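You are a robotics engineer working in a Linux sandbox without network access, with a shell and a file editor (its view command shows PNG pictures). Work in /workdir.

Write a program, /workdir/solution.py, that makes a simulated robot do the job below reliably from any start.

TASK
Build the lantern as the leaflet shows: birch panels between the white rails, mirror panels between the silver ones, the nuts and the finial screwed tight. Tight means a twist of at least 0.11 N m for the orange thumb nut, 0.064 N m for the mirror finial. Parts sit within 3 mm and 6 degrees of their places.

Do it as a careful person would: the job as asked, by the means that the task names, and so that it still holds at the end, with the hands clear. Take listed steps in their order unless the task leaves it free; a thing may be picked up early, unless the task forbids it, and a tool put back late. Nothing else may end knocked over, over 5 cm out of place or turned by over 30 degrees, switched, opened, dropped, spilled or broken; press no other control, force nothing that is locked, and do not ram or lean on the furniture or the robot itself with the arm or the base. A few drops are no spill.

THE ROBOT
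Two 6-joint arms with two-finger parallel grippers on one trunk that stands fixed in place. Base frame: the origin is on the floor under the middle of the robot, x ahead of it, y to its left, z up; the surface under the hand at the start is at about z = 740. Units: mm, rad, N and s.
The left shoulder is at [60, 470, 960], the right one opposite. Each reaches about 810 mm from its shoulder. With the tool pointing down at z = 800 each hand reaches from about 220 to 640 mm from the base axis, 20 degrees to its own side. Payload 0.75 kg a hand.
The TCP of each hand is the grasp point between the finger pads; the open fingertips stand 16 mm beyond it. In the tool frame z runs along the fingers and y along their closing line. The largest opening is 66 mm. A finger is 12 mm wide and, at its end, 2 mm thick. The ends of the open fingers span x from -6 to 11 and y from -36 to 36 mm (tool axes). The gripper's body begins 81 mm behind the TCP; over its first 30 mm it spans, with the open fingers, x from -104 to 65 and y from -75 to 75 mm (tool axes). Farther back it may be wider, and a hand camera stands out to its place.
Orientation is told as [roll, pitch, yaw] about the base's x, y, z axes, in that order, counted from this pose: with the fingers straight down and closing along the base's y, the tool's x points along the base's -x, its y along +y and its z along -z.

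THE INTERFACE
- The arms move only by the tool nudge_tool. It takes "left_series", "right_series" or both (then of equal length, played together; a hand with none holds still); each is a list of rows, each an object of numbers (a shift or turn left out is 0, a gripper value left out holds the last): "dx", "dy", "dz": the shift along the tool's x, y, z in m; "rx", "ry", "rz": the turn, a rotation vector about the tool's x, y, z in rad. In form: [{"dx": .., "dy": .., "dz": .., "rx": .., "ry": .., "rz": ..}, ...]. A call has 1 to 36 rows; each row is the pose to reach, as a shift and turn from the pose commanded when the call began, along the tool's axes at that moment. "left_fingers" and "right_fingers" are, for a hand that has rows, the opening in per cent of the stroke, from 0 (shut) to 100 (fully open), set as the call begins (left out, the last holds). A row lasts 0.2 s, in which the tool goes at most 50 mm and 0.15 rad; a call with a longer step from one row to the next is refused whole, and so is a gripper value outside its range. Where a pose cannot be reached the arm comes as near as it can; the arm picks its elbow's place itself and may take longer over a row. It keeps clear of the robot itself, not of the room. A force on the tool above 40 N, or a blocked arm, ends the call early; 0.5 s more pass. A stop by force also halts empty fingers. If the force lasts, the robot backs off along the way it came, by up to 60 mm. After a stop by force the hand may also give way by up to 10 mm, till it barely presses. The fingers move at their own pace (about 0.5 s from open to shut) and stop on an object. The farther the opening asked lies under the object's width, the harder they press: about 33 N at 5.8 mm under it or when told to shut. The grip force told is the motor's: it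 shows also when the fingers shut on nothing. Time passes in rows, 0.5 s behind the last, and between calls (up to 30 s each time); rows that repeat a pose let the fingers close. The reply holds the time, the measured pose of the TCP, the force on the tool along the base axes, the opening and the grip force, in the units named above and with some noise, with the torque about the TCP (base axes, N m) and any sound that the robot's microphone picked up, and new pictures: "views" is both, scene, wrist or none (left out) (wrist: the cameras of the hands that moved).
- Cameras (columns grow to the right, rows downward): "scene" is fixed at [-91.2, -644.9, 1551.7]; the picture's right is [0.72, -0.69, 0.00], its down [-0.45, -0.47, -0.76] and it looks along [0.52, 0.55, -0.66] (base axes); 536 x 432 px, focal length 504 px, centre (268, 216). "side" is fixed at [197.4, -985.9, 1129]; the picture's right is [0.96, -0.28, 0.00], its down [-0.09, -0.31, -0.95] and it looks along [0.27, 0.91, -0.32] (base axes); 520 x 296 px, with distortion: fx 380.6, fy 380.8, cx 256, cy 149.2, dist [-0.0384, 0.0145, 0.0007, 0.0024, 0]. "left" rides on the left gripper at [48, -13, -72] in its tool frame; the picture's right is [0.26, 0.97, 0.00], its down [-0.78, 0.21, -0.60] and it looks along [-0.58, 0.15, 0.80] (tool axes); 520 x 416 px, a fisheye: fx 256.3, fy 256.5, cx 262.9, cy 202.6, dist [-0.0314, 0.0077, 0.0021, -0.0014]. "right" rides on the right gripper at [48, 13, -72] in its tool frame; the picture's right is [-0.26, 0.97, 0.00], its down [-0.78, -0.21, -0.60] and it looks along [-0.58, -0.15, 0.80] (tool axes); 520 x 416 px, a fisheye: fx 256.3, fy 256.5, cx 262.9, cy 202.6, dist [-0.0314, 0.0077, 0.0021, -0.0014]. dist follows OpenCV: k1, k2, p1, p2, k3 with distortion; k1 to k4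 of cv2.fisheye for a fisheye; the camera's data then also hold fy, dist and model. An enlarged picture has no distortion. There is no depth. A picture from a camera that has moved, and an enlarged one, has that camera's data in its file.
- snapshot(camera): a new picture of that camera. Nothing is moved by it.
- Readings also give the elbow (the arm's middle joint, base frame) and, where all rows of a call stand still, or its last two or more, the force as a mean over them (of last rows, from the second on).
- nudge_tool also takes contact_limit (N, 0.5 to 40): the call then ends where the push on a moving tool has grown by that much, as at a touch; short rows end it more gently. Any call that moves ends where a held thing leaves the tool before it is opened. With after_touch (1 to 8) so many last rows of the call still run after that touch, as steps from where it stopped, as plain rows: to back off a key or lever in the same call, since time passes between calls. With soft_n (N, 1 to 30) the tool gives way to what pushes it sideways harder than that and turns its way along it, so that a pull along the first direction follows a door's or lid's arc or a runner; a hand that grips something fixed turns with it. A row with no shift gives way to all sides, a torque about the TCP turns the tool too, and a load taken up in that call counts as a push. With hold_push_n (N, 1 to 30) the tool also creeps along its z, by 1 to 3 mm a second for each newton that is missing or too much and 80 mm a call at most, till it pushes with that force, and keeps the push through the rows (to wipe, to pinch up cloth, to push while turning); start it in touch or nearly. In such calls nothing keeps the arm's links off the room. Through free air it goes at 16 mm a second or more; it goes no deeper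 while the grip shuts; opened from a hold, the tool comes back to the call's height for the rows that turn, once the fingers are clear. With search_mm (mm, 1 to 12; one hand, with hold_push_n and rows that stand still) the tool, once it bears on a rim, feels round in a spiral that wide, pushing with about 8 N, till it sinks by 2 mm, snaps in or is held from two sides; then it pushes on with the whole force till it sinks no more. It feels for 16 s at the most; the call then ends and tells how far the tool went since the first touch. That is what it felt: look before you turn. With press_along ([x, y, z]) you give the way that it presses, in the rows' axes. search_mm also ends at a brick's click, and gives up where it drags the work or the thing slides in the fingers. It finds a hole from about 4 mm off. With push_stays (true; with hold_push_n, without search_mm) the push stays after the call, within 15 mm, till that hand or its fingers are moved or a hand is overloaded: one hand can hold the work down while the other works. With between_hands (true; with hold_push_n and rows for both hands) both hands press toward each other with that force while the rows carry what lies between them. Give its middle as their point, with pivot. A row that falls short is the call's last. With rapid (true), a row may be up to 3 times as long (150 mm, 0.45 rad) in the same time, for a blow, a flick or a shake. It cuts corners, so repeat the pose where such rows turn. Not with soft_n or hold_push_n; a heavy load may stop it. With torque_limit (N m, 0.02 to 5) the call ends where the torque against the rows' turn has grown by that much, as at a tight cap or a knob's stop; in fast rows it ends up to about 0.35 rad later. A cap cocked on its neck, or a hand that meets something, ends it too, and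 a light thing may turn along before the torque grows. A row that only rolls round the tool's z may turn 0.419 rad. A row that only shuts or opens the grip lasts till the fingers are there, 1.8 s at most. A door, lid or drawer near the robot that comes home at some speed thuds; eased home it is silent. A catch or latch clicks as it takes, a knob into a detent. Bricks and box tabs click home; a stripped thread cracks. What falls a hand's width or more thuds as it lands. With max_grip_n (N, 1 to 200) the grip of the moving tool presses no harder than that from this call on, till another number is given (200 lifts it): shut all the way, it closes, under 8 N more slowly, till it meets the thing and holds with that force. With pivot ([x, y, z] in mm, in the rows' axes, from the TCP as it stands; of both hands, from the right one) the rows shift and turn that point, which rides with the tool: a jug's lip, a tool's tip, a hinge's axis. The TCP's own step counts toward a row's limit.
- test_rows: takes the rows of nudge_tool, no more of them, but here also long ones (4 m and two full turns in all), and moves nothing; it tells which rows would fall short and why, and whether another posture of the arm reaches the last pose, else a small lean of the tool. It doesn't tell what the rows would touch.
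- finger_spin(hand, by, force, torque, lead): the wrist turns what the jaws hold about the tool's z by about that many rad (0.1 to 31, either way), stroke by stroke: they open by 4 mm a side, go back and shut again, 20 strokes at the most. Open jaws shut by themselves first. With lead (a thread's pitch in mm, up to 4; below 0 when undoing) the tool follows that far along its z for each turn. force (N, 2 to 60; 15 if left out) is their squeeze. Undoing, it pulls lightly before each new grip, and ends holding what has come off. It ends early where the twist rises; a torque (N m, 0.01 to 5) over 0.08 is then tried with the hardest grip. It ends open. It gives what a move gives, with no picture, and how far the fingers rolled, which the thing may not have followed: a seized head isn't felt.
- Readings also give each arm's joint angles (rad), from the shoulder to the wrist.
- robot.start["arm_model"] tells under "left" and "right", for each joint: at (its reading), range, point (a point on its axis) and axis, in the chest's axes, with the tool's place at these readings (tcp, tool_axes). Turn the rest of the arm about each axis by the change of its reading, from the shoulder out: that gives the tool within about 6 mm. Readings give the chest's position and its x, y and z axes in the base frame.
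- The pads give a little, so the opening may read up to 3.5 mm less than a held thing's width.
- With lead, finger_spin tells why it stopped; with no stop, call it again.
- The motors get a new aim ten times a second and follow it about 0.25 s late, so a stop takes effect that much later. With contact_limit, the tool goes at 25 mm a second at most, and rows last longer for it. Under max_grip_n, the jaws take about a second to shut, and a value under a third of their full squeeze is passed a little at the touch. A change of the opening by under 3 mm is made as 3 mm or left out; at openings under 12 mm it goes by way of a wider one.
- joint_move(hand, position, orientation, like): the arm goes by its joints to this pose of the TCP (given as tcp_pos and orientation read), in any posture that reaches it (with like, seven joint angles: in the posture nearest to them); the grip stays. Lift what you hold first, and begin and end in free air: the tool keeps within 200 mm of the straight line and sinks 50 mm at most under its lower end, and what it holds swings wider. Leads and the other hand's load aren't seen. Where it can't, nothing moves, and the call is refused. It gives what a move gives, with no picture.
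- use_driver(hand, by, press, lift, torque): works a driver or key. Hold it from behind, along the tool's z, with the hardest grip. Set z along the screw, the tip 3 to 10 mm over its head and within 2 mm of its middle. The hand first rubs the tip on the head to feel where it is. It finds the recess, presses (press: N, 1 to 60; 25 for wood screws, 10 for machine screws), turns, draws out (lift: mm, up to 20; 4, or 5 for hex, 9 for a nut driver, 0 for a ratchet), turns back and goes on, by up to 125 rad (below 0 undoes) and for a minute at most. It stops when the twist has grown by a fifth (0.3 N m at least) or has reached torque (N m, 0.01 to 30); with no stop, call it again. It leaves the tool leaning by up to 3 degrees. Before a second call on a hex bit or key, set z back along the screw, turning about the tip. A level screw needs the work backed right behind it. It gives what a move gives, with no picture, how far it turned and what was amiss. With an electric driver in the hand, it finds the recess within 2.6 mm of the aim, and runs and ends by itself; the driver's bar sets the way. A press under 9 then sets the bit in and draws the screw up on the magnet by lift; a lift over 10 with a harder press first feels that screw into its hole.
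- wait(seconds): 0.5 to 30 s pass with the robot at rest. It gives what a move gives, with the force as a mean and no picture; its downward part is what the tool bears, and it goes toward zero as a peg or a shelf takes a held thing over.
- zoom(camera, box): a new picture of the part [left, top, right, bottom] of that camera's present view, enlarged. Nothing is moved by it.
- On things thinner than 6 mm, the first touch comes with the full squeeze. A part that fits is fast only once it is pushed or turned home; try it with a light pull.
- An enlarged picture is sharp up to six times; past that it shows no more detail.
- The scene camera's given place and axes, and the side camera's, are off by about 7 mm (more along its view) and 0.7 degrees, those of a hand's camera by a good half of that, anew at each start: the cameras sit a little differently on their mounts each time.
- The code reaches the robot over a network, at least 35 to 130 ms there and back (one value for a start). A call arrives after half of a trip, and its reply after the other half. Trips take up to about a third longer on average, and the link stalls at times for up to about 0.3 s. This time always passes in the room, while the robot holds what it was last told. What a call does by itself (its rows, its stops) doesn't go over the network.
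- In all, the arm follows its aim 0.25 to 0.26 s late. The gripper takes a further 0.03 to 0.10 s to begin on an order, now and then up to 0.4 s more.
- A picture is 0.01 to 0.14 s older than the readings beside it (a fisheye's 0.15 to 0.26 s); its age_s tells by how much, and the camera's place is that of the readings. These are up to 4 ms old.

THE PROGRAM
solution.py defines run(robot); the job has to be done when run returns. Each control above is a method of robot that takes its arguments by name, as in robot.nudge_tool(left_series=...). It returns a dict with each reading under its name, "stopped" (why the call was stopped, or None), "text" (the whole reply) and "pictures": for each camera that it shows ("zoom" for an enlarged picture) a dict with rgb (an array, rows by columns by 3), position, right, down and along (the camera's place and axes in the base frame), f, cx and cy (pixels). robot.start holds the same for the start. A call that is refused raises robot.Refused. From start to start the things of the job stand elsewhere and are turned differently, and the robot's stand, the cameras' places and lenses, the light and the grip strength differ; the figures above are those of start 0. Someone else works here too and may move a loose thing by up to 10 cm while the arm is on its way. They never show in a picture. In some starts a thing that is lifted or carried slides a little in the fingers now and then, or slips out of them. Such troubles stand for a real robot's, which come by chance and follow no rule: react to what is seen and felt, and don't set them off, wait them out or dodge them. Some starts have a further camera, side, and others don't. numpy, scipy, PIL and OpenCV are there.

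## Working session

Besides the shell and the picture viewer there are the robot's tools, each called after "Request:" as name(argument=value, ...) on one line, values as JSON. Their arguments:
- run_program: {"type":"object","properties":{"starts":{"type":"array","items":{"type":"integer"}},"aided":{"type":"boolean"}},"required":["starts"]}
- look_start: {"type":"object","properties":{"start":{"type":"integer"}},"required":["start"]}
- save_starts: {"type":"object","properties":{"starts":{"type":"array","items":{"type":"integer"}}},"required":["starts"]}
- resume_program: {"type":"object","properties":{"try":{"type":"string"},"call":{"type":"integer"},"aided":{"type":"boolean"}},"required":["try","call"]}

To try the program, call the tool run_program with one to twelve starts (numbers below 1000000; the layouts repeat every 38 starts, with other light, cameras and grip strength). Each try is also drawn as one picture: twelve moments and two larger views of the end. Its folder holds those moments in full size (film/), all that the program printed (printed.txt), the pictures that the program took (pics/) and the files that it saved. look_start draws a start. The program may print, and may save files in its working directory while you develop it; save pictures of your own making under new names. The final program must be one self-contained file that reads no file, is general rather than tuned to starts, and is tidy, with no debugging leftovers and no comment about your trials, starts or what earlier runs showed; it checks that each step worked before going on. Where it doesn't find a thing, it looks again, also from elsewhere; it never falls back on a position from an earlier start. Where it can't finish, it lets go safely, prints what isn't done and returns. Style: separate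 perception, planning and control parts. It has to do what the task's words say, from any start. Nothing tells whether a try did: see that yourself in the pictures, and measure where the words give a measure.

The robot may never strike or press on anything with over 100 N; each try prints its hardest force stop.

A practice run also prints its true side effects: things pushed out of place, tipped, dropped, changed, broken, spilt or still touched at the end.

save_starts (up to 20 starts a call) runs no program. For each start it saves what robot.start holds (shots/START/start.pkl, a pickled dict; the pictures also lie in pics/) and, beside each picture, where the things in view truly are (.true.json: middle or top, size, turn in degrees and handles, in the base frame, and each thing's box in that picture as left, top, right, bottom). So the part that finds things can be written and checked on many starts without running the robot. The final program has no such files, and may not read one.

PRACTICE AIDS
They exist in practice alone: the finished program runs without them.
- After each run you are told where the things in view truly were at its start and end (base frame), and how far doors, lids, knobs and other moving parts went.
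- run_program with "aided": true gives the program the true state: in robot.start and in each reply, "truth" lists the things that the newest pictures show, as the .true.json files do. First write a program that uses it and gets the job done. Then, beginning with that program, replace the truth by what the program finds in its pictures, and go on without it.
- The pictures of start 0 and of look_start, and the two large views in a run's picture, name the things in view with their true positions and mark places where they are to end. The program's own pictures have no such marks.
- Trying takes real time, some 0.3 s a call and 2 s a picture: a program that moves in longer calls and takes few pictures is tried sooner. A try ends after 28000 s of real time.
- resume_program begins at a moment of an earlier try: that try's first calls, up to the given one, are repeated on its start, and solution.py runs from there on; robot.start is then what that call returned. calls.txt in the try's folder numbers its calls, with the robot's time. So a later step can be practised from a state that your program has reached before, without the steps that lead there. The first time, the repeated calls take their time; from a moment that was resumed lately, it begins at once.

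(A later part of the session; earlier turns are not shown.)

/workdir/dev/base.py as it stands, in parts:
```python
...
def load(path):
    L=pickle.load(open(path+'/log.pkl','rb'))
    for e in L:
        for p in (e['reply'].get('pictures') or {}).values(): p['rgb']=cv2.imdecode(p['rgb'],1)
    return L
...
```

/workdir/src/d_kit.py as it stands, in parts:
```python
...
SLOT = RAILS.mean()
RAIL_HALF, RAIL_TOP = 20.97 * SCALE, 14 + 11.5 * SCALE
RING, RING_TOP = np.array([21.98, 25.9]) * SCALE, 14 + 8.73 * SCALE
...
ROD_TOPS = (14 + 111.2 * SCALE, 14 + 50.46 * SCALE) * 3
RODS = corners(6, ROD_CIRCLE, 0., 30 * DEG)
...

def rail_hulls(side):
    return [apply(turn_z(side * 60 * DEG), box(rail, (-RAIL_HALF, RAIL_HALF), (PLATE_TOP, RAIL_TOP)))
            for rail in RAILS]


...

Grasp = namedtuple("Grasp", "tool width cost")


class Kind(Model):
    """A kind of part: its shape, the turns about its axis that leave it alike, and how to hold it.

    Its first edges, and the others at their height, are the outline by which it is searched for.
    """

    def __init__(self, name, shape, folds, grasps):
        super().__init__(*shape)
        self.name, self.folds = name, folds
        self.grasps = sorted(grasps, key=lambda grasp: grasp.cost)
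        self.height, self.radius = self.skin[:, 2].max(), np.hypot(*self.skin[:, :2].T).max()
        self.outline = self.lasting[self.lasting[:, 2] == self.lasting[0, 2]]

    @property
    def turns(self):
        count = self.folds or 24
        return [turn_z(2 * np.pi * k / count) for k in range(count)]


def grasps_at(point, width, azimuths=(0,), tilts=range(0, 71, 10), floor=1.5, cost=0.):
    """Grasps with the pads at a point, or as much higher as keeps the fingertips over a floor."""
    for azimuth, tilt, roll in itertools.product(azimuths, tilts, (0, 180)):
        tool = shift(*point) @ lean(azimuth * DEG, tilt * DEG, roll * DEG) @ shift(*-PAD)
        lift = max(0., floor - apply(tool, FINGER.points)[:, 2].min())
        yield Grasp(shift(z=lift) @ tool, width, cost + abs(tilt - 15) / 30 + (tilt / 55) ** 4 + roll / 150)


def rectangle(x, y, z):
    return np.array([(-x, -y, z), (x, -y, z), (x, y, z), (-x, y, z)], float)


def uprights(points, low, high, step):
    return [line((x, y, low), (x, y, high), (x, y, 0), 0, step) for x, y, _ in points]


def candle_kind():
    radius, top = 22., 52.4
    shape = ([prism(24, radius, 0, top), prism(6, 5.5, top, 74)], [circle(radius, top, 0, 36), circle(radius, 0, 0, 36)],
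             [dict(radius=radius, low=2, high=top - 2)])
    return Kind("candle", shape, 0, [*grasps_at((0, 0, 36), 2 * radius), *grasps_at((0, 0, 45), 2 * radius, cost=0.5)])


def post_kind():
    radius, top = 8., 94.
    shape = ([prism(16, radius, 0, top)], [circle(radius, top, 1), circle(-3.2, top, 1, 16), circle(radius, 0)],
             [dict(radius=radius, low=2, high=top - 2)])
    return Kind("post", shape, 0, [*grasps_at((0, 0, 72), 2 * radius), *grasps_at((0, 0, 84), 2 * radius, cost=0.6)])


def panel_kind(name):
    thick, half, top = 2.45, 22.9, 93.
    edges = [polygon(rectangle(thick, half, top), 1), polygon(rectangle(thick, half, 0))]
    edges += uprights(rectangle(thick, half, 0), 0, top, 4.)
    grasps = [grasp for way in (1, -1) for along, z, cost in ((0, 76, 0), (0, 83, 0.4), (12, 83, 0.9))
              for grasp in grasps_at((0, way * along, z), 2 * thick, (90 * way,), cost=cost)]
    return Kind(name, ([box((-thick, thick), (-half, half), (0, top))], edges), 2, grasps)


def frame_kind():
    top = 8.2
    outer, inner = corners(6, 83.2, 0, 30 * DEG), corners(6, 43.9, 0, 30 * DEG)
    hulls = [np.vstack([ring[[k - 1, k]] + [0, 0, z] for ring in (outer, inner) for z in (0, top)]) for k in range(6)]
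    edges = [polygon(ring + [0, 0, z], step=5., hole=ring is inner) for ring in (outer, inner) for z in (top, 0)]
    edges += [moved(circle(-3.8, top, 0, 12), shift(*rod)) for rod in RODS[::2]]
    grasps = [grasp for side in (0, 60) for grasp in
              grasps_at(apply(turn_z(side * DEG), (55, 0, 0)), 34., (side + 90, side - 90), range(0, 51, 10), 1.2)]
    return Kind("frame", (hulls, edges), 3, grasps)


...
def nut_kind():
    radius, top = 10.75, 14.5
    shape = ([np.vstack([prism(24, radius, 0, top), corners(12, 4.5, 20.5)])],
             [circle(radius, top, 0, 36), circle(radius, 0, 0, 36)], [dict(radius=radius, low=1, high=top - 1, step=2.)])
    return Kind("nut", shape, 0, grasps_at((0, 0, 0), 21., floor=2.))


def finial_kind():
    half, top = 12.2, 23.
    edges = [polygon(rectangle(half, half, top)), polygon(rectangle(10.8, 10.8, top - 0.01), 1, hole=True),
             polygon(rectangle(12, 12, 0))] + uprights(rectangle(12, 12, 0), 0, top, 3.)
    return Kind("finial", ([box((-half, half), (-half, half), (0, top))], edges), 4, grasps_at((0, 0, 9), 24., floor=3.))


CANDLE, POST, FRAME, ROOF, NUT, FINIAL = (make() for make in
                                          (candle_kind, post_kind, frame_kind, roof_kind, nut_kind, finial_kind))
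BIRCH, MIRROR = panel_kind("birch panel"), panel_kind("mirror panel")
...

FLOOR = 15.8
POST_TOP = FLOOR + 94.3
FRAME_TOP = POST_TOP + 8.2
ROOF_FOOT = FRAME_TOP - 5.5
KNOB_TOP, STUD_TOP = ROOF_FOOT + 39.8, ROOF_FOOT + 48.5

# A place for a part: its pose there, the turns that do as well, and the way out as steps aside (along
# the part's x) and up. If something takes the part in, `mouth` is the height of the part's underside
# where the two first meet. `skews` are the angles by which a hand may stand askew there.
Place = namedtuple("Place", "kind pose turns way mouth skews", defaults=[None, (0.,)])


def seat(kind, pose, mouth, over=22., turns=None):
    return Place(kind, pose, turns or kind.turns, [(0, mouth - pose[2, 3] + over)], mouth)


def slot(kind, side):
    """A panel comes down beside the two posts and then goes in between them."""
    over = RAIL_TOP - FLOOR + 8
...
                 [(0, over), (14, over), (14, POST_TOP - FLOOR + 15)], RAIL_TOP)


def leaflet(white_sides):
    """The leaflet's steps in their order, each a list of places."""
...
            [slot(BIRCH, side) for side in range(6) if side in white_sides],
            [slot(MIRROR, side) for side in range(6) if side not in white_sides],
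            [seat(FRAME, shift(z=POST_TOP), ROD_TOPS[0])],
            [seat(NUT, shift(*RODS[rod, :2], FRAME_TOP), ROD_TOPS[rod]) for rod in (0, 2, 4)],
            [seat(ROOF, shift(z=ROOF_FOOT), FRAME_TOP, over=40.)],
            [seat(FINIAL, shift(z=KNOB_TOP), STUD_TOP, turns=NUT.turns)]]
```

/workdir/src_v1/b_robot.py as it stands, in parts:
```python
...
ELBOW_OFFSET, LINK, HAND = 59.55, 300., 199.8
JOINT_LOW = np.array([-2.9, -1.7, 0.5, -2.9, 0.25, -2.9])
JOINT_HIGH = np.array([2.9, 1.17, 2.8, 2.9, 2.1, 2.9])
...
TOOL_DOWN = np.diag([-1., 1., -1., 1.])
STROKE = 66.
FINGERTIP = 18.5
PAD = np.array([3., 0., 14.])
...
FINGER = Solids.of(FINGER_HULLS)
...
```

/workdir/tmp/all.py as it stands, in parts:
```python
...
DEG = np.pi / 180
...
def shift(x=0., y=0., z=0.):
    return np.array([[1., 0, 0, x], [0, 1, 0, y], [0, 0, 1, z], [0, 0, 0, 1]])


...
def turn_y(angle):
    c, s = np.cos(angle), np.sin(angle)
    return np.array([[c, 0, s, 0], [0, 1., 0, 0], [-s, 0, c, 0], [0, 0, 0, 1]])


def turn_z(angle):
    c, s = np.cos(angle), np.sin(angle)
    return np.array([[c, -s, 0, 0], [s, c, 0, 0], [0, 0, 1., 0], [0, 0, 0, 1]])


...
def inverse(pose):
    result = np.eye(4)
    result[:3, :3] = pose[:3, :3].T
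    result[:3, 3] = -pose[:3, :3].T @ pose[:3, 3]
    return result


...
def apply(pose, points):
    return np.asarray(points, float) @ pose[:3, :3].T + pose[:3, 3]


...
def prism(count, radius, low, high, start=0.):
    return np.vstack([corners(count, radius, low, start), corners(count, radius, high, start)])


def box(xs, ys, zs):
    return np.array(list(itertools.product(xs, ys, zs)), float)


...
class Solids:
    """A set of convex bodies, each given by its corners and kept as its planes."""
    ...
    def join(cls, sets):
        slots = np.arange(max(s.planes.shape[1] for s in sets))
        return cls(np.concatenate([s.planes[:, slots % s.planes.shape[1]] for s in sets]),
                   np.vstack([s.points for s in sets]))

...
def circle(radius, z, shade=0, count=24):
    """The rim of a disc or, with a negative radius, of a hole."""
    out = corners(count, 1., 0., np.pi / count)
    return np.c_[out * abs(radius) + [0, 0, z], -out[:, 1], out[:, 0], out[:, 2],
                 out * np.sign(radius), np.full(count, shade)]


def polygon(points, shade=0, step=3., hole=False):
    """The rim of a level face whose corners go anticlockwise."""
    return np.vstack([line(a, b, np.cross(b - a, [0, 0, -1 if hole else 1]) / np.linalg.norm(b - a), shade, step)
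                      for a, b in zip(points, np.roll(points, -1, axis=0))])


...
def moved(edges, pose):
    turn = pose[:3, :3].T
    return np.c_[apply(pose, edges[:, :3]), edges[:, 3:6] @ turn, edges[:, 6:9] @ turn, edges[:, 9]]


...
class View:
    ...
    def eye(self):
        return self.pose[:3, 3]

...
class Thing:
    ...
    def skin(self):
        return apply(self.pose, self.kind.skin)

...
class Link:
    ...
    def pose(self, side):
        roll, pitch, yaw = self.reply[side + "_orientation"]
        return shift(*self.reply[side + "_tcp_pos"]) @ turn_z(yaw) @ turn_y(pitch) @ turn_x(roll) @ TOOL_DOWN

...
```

```bash
cd /workdir
python3 - <<'EOF'
def sub(path, old, new):
    s=open(path).read(); assert s.count(old)==1,(path,old,s.count(old)); open(path,'w').write(s.replace(old,new))
def cut(path, a, b, new):
    s=open(path).read(); i=s.index(a); j=s.index(b,i) if b else len(s); open(path,'w').write(s[:i]+new+s[j:])
K='src/d_kit.py'
cut(K,'Grasp = namedtuple','def grasps_at','''Grasp = namedtuple("Grasp", "tool width cost")
# A way for a part to rest on a level top: its pose there, the outline by which it is searched for,
# and how many turns about the vertical leave it alike (0: any).
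Rest = namedtuple("Rest", "pose outline folds")
# The turn from where a thread catches to where it is tight, the twist that it needs, and the grip for it.
Thread = namedtuple("Thread", "pitch turn twist grip")


class Kind(Model):
    """A kind of part: its shape, the turns about its axis that leave it alike, and how to hold it.

    Its first edges, and the others at their height, are its outline as it stands. A part that may
    topple has the sizes of its body along x, y and z, and one that `flips` is alike at both ends.
    """

    def __init__(self, name, shape, folds, grasps, body=None, flips=False, thread=None):
        super().__init__(*shape)
        self.name, self.folds, self.thread = name, folds, thread
        self.grasps = sorted(grasps, key=lambda grasp: grasp.cost)
        self.height, self.radius = self.skin[:, 2].max(), np.hypot(*self.skin[:, :2].T).max()
        self.turns = [turn_z(2 * np.pi * k / (folds or 24)) for k in range(folds or 24)]
        self.rests = [Rest(np.eye(4), self.lasting[self.lasting[:, 2] == self.lasting[0, 2]], folds)]
        if body:
            thick, wide, long = body
            outline = polygon(rectangle(long / 2, wide / 2, thick if folds else thick / 2))
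            self.rests.append(Rest(shift(z=thick / 2) @ turn_y(np.pi / 2) @ shift(z=-long / 2), outline, 1 + flips))
        ends = [np.eye(4), shift(z=self.height) @ turn_y(np.pi)][:1 + flips]
        self.lying_turns = [end @ turn_z(half) for end in ends for half in (0, np.pi)]


''')
cut(K,'def candle_kind','def frame_kind','''def candle_kind():
    radius, top = 22., 52.4
    shape = ([prism(24, radius, 0, top), prism(6, 5.5, top, 74)], [circle(radius, top, 0, 36), circle(radius, 0, 0, 36)],
             [dict(radius=radius, low=2, high=top - 2)])
    grasps = [*grasps_at((0, 0, 36), 2 * radius), *grasps_at((0, 0, 45), 2 * radius, cost=0.5)]
    return Kind("candle", shape, 0, grasps, (2 * radius, 2 * radius, top))


def post_kind():
    radius, top = 8., 94.
    shape = ([prism(16, radius, 0, top)], [circle(radius, top, 1), circle(-3.2, top, 1, 16), circle(radius, 0)],
             [dict(radius=radius, low=2, high=top - 2)])
    grasps = [*grasps_at((0, 0, 70), 2 * radius), *grasps_at((0, 0, 82), 2 * radius, cost=0.8)]
    return Kind("post", shape, 0, grasps, (2 * radius, 2 * radius, top), flips=True)


def panel_kind(name):
    """A panel is held by its faces, the nearer its corner the less gladly; lying flat, by its edges."""
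    thick, half, top = 2.45, 22.9, 93.
    edges = [polygon(rectangle(thick, half, top), 1), polygon(rectangle(thick, half, 0))]
    edges += uprights(rectangle(thick, half, 0), 0, top, 4.)
    spots = ((0, 75, 0., range(0, 41, 10)), (0, 82, 0.6, range(0, 51, 10)), (12, 82, 1.2, range(0, 51, 10)),
             (0, 89, 2., range(40, 66, 5)), (12, 89, 2.5, range(40, 66, 5)))
    grasps = [grasp for way in (1, -1) for along, z, cost, tilts in spots
              for grasp in grasps_at((0, way * along, z), 2 * thick, (90 * way,), tilts, cost=cost)]
    for grasp in grasps_at((0, 0, 62), 2 * half, tilts=(55, 65, 75)):
        grasps.append(grasp._replace(tool=shift(x=thick - apply(grasp.tool, FINGER.points)[:, 0].max()) @ grasp.tool))
    shape = [box((-thick, thick), (-half, half), (0, top))], edges
    return Kind(name, shape, 2, grasps, (2 * thick, 2 * half, top), flips=True)


''')
sub(K,'''    return Kind("nut", shape, 0, grasps_at((0, 0, 0), 21., floor=2.))''',
'''    return Kind("nut", shape, 0, grasps_at((0, 0, 0), 21., floor=2.), (2 * radius, 2 * radius, top),
                thread=Thread(1., 2145 * DEG, 0.11, FULL_GRIP))''')
sub(K,'''    return Kind("finial", ([box((-half, half), (-half, half), (0, top))], edges), 4, grasps_at((0, 0, 9), 24., floor=3.))''',
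'''    return Kind("finial", ([box((-half, half), (-half, half), (0, top))], edges), 4, grasps_at((0, 0, 9), 24., floor=3.),
                thread=Thread(0.8, 2145 * DEG, 0.064, 12.))''')
cut(K,'FLOOR = 15.8',None,'''FLOOR = 15.8
POST_TOP = FLOOR + 94.8
FRAME_TOP = POST_TOP + 8.5
ROOF_FOOT = FRAME_TOP - 5.5
KNOB_TOP, STUD_TOP = ROOF_FOOT + 39.8, ROOF_FOOT + 48.5

# A place for a part: its pose there, the turns that do as well, and the way out as steps aside (along
# the part's x) and up. If something takes the part in, `mouth` is the height of the part's underside
# where the two first meet. `skews` are the angles by which a hand may stand askew there, and `drops`
# the heights from which the part may slide the rest of the way by itself. `on` is the kind of part
# that carries the place, if that isn't the base.
Place = namedtuple("Place", "kind pose turns way mouth skews drops on", defaults=[None, (0.,), (0.,), None])


def seat(kind, pose, mouth, over=24., on=None):
    return Place(kind, pose, NUT.turns if kind.thread else kind.turns, [(0, mouth - pose[2, 3] + over)], mouth, on=on)


def slot(kind, side):
    """A panel comes down beside the two posts and then goes in between them."""
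    over = RAIL_TOP - FLOOR + 8
    return Place(kind, turn_z(side * 60 * DEG) @ shift(SLOT, 0, FLOOR), kind.turns,
                 [(0, over), (15, over), (15, POST_TOP - FLOOR + 16)], RAIL_TOP, drops=(0., 3., 6.))


def leaflet(white_sides):
    """The leaflet's steps in their order, each a list of places."""
    return [[seat(CANDLE, shift(z=FLOOR), RING_TOP, over=55.)],
            [seat(POST, shift(*RODS[rod, :2], FLOOR), ROD_TOPS[rod]) for rod in range(6)],
            [slot(BIRCH, side) for side in range(6) if side in white_sides],
            [slot(MIRROR, side) for side in range(6) if side not in white_sides],
            [seat(FRAME, shift(z=POST_TOP), ROD_TOPS[0])],
            [seat(NUT, shift(*RODS[rod, :2], FRAME_TOP), ROD_TOPS[rod]) for rod in (0, 2, 4)],
            [seat(ROOF, shift(z=ROOF_FOOT), FRAME_TOP, over=32., on=FRAME)],
            [seat(FINIAL, shift(z=KNOB_TOP), STUD_TOP, on=ROOF)]]
''')
sub(K,'''def rail_hulls(side):''','''class Assembly:
    """Things at their poses, as one model."""

    def __init__(self, things):
        self.things, self.solids = things, Solids.join([thing.solids for thing in things])

    def edges(self, eye):
        return np.vstack([moved(thing.kind.edges(apply(inverse(thing.pose), eye)), thing.pose) for thing in self.things])


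def rail_hulls(side):''')
sub('src/b_robot.py','STROKE = 66.\n','STROKE, FULL_GRIP = 66., 200.\n')
sub('src/b_robot.py','JOINT_LOW = np.array([-2.9, -1.7, 0.5, -2.9, 0.25, -2.9])','JOINT_LOW = np.array([-2.9, -1.7, 0.4, -2.9, 0.25, -2.9])')
EOF
cat dev/layouts.py tmp/p1.py; grep -h "foot_top_z\|size" -r shots/0/pics/*scene.true.json | head -0; python3 -c "
import json,glob
for t in json.load(open(glob.glob('/workdir/shots/0/pics/*scene.true.json')[0])):
    print(t)" 2>&1 | cut -c1-200 | sort -u -t: -k2,2 | head -8
```

```text
import json
LAY=json.load(open('/workdir/tmp/layouts.json'))
def layout(s):
    o,T=LAY[str(s)]; cal=Calibration(shift(441+o[0],-16+o[1],750)@turn_z(60*DEG)); w=World(cal)
    def add(kind,x,y,yaw=0): w.things.append(Thing(kind,cal.root@shift(x,y,750)@turn_z(yaw*DEG)))
    for x,y in ((315,135),(315,215),(315,295),(375,175),(375,255),(375,335)): add(POST,x+o[0],y+o[1])
    for y in (145,235,325): add(BIRCH,470+o[0],y+o[1]); add(MIRROR,555+o[0],y+40+o[1])
    for y in (-255,-305,-355): add(NUT,315+o[0],y+o[1])
    add(FINIAL,385+o[0],-280+o[1],7*s)
    for k,n in ((CANDLE,'battery candle'),(FRAME,'top frame'),(ROOF,'lantern roof')): add(k,*T[n][0])
    return w
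def describe(w,m):
    t=m.goal@m.grasp.tool; q=w.calibration.readings(m.side,t)
    return '%s%d%s:%.1f'%(m.side[0],round(np.arccos(-t[2,2])/DEG),'r' if t[2,0]>1e-3 else '',m.cost)
exec(open('/workdir/dev/lib.py').read()); exec(open('/workdir/dev/layouts.py').read())
def ds(st): return '%s%d%s'%(st.side[0],round(np.arccos(-st.grasp.tool[2,2])/DEG),'r' if st.grasp.tool[2,0]>1e-3 else '')+('s' if gap(st.pose@st.grasp.tool,st.tool)[1]>.01 else '')
for s in [int(a) for a in sys.argv[1].split(',')]:
    w=layout(s); t0=time.time(); out=[]
    for step in leaflet([1,3,5]):
        out.append('|')
        for st in sorted(step,key=lambda st:-st.pose[:3,3]@w.from_robot(1,0,0)):
            for k in range(3):
                try: m=plan_next(w,st); th=m.thing
                except Trouble: out.append('--'); th=w.loose(st.kind)[0]; break
                stop=m.place is not st
                out.append(ds(m.take)+':%.1f'%m.cost+('+' if stop else ''))
                if not stop: break
                th.pose=m.put.pose; th.slot=m.place if m.place.mouth else None
            th.pose,th.placed=st.pose,True
    print(s,LAY[str(s)][0],*out,'t%.0f'%(time.time()-t0),flush=True)
time_s
```

```bash
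cd /workdir && ls && wc -l src/*.py dev/*.py
```

```text
build.sh
bundle.py
cam.py
dev
fb2.py
fb3.py
fing.py
fing2.py
fitbase.py
kin1.py
mont.py
pics
rd.py
runs
shots
show.py
solution.py
src
src_old_handover
src_v1
start0
sysid.py
t1.py
t2.py
t3.py
tmp
   166 src/a_geometry.py
   109 src/b_robot.py
    53 src/c_edges.py
   225 src/d_kit.py
   187 src/e_vision.py
   100 src/f_calibration.py
   191 src/g_finding.py
   211 src/h_world.py
   136 src/i_grasps.py
   185 src/k_control.py
   144 src/l_arm.py
   115 src/m_start.py
   111 src/n_look.py
   179 src/o_build.py
   105 dev/base.py
    31 dev/e1.py
    27 dev/e10.py
    68 dev/e11.py
    39 dev/e2.py
    41 dev/e3.py
    16 dev/e4.py
    47 dev/e5.py
    19 dev/e6.py
    22 dev/e7.py
    72 dev/e8.py
     6 dev/e9.py
    66 dev/harness.py
    14 dev/layouts.py
    54 dev/lib.py
    68 dev/vis.py
    51 dev/xlib.py
  2858 total
```

```bash
cd /workdir && cat src/a_geometry.py src/b_robot.py src/c_edges.py
```

```text
"""Builds the lantern with two soft arms and their hand cameras.

The file has five parts: geometry, models (of the robot and of the kit),
perception, planning and control; the job itself is at the end.
Units are mm, rad, N and s. A pose is a 4 x 4 matrix; a twist is a shift and a
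rotation vector in a pose's own axes.
"""
import copy
import itertools
from collections import Counter, namedtuple

import cv2
import numpy as np
from scipy.ndimage import gaussian_filter1d, maximum_filter
from scipy.spatial import ConvexHull

DEG = np.pi / 180


# ======================================================================
# Geometry
# ======================================================================

def shift(x=0., y=0., z=0.):
    return np.array([[1., 0, 0, x], [0, 1, 0, y], [0, 0, 1, z], [0, 0, 0, 1]])


def turn_x(angle):
    c, s = np.cos(angle), np.sin(angle)
    return np.array([[1., 0, 0, 0], [0, c, -s, 0], [0, s, c, 0], [0, 0, 0, 1]])


def turn_y(angle):
    c, s = np.cos(angle), np.sin(angle)
    return np.array([[c, 0, s, 0], [0, 1., 0, 0], [-s, 0, c, 0], [0, 0, 0, 1]])


def turn_z(angle):
    c, s = np.cos(angle), np.sin(angle)
    return np.array([[c, -s, 0, 0], [s, c, 0, 0], [0, 0, 1., 0], [0, 0, 0, 1]])


def from_twist(twist):
    pose = shift(*twist[:3])
    pose[:3, :3] = cv2.Rodrigues(np.array(twist[3:], float))[0]
    return pose


def to_twist(pose):
    """The shift and the rotation vector of a pose, exact also for tiny turns."""
    r = pose[:3, :3]
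    sine = np.array([r[2, 1] - r[1, 2], r[0, 2] - r[2, 0], r[1, 0] - r[0, 1]]) / 2
    size, cosine = np.linalg.norm(sine), (np.trace(r) - 1) / 2
    if cosine < -0.999:
        return np.r_[pose[:3, 3], cv2.Rodrigues(r.copy())[0].ravel()]
    return np.r_[pose[:3, 3], sine * np.arctan2(size, cosine) / max(size, 1e-12)]


def inverse(pose):
    result = np.eye(4)
    result[:3, :3] = pose[:3, :3].T
    result[:3, 3] = -pose[:3, :3].T @ pose[:3, 3]
    return result


def adjoint(pose):
    """Carries a twist from a pose's own axes to those that the pose is given in."""
    result = np.zeros((6, 6))
    result[:3, :3] = result[3:, 3:] = pose[:3, :3]
    result[:3, 3:] = np.cross(pose[:3, 3], pose[:3, :3].T).T
    return result


def carry(pose, cov):
    """Carries the covariance of a twist as `adjoint` carries the twist."""
    a = adjoint(pose)
    return a @ cov @ a.T


def spread(shifts, turns):
    """The covariance of a twist from its deviations in mm and in degrees."""
    return np.diag(np.r_[np.ones(3) * shifts, np.ones(3) * turns * DEG] ** 2)


def apply(pose, points):
    return np.asarray(points, float) @ pose[:3, :3].T + pose[:3, 3]


def blend(start, end, share):
    return start @ from_twist(to_twist(inverse(start) @ end) * share)


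def gap(a, b):
    """How far two poses are apart: distance and angle."""
    twist = to_twist(inverse(a) @ b)
    return np.linalg.norm(twist[:3]), np.linalg.norm(twist[3:])


def heading(vector):
    return np.arctan2(vector[1], vector[0])


def levelled(pose, height=None):
    """A pose set upright, and at another height if one is given."""
    return shift(*pose[:2, 3], pose[2, 3] if height is None else height) @ turn_z(heading(pose[:2, 0]))


def corners(count, radius, z, start=0.):
    angles = start + np.arange(count) * 2 * np.pi / count
    return np.c_[radius * np.cos(angles), radius * np.sin(angles), np.full(count, float(z))]


def prism(count, radius, low, high, start=0.):
    return np.vstack([corners(count, radius, low, start), corners(count, radius, high, start)])


def box(xs, ys, zs):
    return np.array(list(itertools.product(xs, ys, zs)), float)


def surface(hull, step=5.):
    """Points spread over a convex body's surface."""
    points = []
    for a, b, c in hull[ConvexHull(hull).simplices]:
        count = int(max(np.linalg.norm([a - b, b - c, c - a], axis=1)) / step * 2) + 1
        u, v = np.mgrid[:count + 1, :count + 1].reshape(2, -1, 1) / count
        points.append((a + u * (b - a) + v * (c - a))[(u + v).ravel() < 1.001])
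    points = np.vstack([hull, *points])
    return points[np.unique(np.floor(points / step), axis=0, return_index=True)[1]]


class Solids:
    """A set of convex bodies, each given by its corners and kept as its planes."""

    def __init__(self, planes, points):
        self.planes, self.points = planes, points

    @classmethod
    def of(cls, hulls):
        return cls.join([cls(np.unique(ConvexHull(h).equations.round(4), axis=0)[None], h) for h in hulls])

    @classmethod
    def join(cls, sets):
        slots = np.arange(max(s.planes.shape[1] for s in sets))
        return cls(np.concatenate([s.planes[:, slots % s.planes.shape[1]] for s in sets]),
                   np.vstack([s.points for s in sets]))

    def at(self, pose):
        return Solids(self.planes @ inverse(pose), apply(pose, self.points))

    def grown(self, margin):
        return Solids(self.planes - [0, 0, 0, margin], self.points)

    def distance(self, points):
        """A lower bound of each point's distance from the nearest body."""
        heights = self.planes.reshape(-1, 4) @ np.c_[points, np.ones(len(points))].T
        return heights.reshape(*self.planes.shape[:2], -1).max(1).min(0)

    def hide(self, eye, points):
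        """Which of the points lie behind a body, seen from the eye."""
        start = (self.planes @ np.r_[eye, 1.]).astype(np.float32)[..., None]
        rate = (self.planes[..., :3] @ (points - eye).T).astype(np.float32)
        cross = -start / np.where(np.abs(rate) < 1e-6, 1e-6, rate)
        enter = np.where(rate <= -1e-6, cross, 0).max(1)
        leave = np.where(rate > -1e-6, cross, 1).min(1)
        return ((enter < np.minimum(leave, 1)) & (enter > 0)).any(0)


# ======================================================================
# Models: the robot
# ======================================================================

SIDES = ("left", "right")
SIGN = {"left": -1., "right": 1.}
SHOULDER = {side: np.array([60., -470 * SIGN[side], 960]) for side in SIDES}
ELBOW_OFFSET, LINK, HAND = 59.55, 300., 199.8
JOINT_LOW = np.array([-2.9, -1.7, 0.4, -2.9, 0.25, -2.9])
JOINT_HIGH = np.array([2.9, 1.17, 2.8, 2.9, 2.1, 2.9])
LEVERS = np.array([650., 650, 500, 230, 230, 110])
TOOL_DOWN = np.diag([-1., 1., -1., 1.])
STROKE, FULL_GRIP = 66., 200.
FINGERTIP = 18.5
PAD = np.array([3., 0., 14.])


def lean(azimuth, tilt, roll=0.):
    """The tool's orientation with the fingers tilted from straight down toward an azimuth."""
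    return turn_z(azimuth) @ turn_y(-tilt) @ TOOL_DOWN @ turn_z(roll)


def chain(side, q):
    """The joints' axes, a point on each, and the pose of the tool."""
    sign = SIGN[side]
    steps = (turn_z(sign * q[0]), turn_y(q[1]), shift(ELBOW_OFFSET, 0, LINK) @ turn_y(q[2]),
             shift(z=LINK) @ turn_z(sign * q[3]), turn_y(q[4]), turn_z(sign * q[5]))
    pose, axes, points = shift(*SHOULDER[side]), [], []
    for step, column in zip(steps, (2, 1, 1, 2, 1, 2)):
        pose = pose @ step
        axes.append(pose[:3, column] * (sign if column == 2 else 1))
        points.append(pose[:3, 3])
    return np.array(axes), np.array(points), pose @ shift(z=HAND)


def forward(side, q):
    return chain(side, q)[2]


def jacobian(side, q):
    """The tool's twist, in its own axes, for a turn of each joint."""
    axes, points, tool = chain(side, q)
    return np.r_[(np.cross(axes, tool[:3, 3] - points) @ tool[:3, :3]).T, (axes @ tool[:3, :3]).T]


def backward(side, tool):
    """The joint angles for a pose of the tool, elbow up; None out of reach."""
    wrist = tool[:3, 3] - HAND * tool[:3, 2] - SHOULDER[side]
    upper, kink = np.hypot(ELBOW_OFFSET, LINK), np.arctan2(ELBOW_OFFSET, LINK)
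    cosine = (wrist @ wrist - upper ** 2 - LINK ** 2) / (2 * upper * LINK)
    if abs(cosine) > 1:
        return None
    bend, waist = np.arccos(cosine), heading(wrist)
    shoulder = (np.arctan2(np.hypot(*wrist[:2]), wrist[2]) - kink
                - np.arctan2(LINK * np.sin(bend), upper + LINK * cosine))
    rest = (turn_z(waist) @ turn_y(shoulder + bend + kink)).T @ tool
    sign = SIGN[side]
    return np.array([sign * waist, shoulder, bend + kink, sign * heading(rest[:2, 2]),
                     np.arccos(np.clip(rest[2, 2], -1, 1)), sign * np.arctan2(rest[2, 1], -rest[2, 0])])


def weight_torques(side, q):
    """The torque (N m) that the arm's own weight puts on each joint."""
    axes, points, tool = chain(side, q)
    elbow, wrist = points[2], points[3]
    masses = np.array([0, 0.8, 0.35, 0.4, 0.15, 0.55])
    centres = np.array([points[0], (points[0] + elbow) / 2, elbow + (wrist - elbow) / 3,
                        elbow + (wrist - elbow) * 5 / 6, apply(tool, [0, 0, -147]), apply(tool, [-10, 0, -95])])
    beyond = np.cumsum(masses[::-1])[::-1, None]
    moments = np.cumsum((masses[:, None] * centres)[::-1], axis=0)[::-1] - beyond * points
    return 9.81e-3 * (moments[:, 0] * axes[:, 1] - moments[:, 1] * axes[:, 0])


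def camera_mount(side):
    """Where a hand's camera is meant to sit in the tool's axes."""
    sign = SIGN[side]
    mount = shift(48.5, 13 * sign, -72)
    mount[:3, :3] = [[-.2549 * sign, -.776, -.5771], [.967, -.2038 * sign, -.153 * sign], [0, -.597, .8022]]
    u, _, v = np.linalg.svd(mount[:3, :3])
    mount[:3, :3] = u @ v
    return mount


FINGER_HULLS = [np.vstack([box((-2, 8), (0, 2), (FINGERTIP,)), box((-23.5, 20.5), (5.5, 28), (-43,))]),
                np.vstack([box((-24, 20), (2, 28), (-81, -41)), box((30,), (2, 28), (-64, -52))])]
PALM_HULLS = {side: [box((-35, 30), (-75, 75), (-110, -81)),
                     box((30, 66), (13 * SIGN[side] - 13, 13 * SIGN[side] + 13), (-102, -76)),
                     box((-112, -30), (-25, 25), (-147, -98)),
                     box((-35, 35), (-45, 45), (-235, -110))] for side in SIDES}
FINGER = Solids.of(FINGER_HULLS)
PALM = {side: Solids.of(PALM_HULLS[side]) for side in SIDES}
FINGER_SKIN = np.vstack([surface(hull, 10.) for hull in FINGER_HULLS])
PALM_SKIN = {side: np.vstack([surface(hull, 14.) for hull in PALM_HULLS[side]]) for side in SIDES}


def fingers(opening):
    one = FINGER.at(shift(y=opening / 2))
    return Solids.join([one, one.at(np.diag([1., -1, 1, 1]))])


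def hand_solids(side, opening):
    return Solids.join([fingers(opening), PALM[side]])


def hand_skin(side, opening):
    one = FINGER_SKIN + [0, opening / 2, 0]
    return np.vstack([one, one * [1, -1, 1], PALM_SKIN[side]])


# ======================================================================
# Models: edges
#
# An edge point is a row of place (3), tangent (3), outward direction (3) and
# shade: 1 where the thing is brighter than what lies outside, -1 where it is
# darker, 0 where it may be either.
# ======================================================================

def line(start, end, outward, shade=0, step=3.):
    start, end = np.array(start, float), np.array(end, float)
    length = np.linalg.norm(end - start)
    count = max(2, int(round(length / step)))
    places = start + np.outer((np.arange(count) + 0.7) / (count + 0.4), end - start)
    return np.c_[places, np.tile(np.r_[(end - start) / length, outward, shade], (count, 1))]


def circle(radius, z, shade=0, count=24):
    """The rim of a disc or, with a negative radius, of a hole."""
    out = corners(count, 1., 0., np.pi / count)
    return np.c_[out * abs(radius) + [0, 0, z], -out[:, 1], out[:, 0], out[:, 2],
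                 out * np.sign(radius), np.full(count, shade)]


def polygon(points, shade=0, step=3., hole=False):
    """The rim of a level face whose corners go anticlockwise."""
    return np.vstack([line(a, b, np.cross(b - a, [0, 0, -1 if hole else 1]) / np.linalg.norm(b - a), shade, step)
                      for a, b in zip(points, np.roll(points, -1, axis=0))])


def flanks(eye, radius, low, high, shade=0, centre=(0., 0.), step=3.):
    """The two outlines of an upright cylinder as an eye sees them."""
    away = np.array(centre) - eye[:2]
    half = np.arccos(min(radius / np.linalg.norm(away), 0.99))
    outs = [np.array([np.cos(a), np.sin(a)]) for a in (heading(-away) + half, heading(-away) - half)]
    return np.vstack([line((*(centre + radius * o), low), (*(centre + radius * o), high), (*o, 0), shade, step)
                      for o in outs])


def moved(edges, pose):
    turn = pose[:3, :3].T
    return np.c_[apply(pose, edges[:, :3]), edges[:, 3:6] @ turn, edges[:, 6:9] @ turn, edges[:, 9]]


def finger_edges(opening):
    """The outline of both fingers' ends as the hand's own camera sees it."""
    upper, lower = np.array([7.8, 0.68, FINGERTIP]), np.array([-1.58, 0., FINGERTIP - 2.33])
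    one = np.vstack([line(upper, upper + (6.95, 16.16, -36), (0, 1, .3), -1, 2.),
                     line(lower, lower + (-12.96, 3.56, -36), (-1, -1, 0), -1, 2.),
                     line(upper, lower, (0, -1, .5), -1, 2.)])
    one = moved(one, shift(y=opening / 2))
    return np.vstack([one, moved(one, np.diag([1., -1, 1, 1]))])
```

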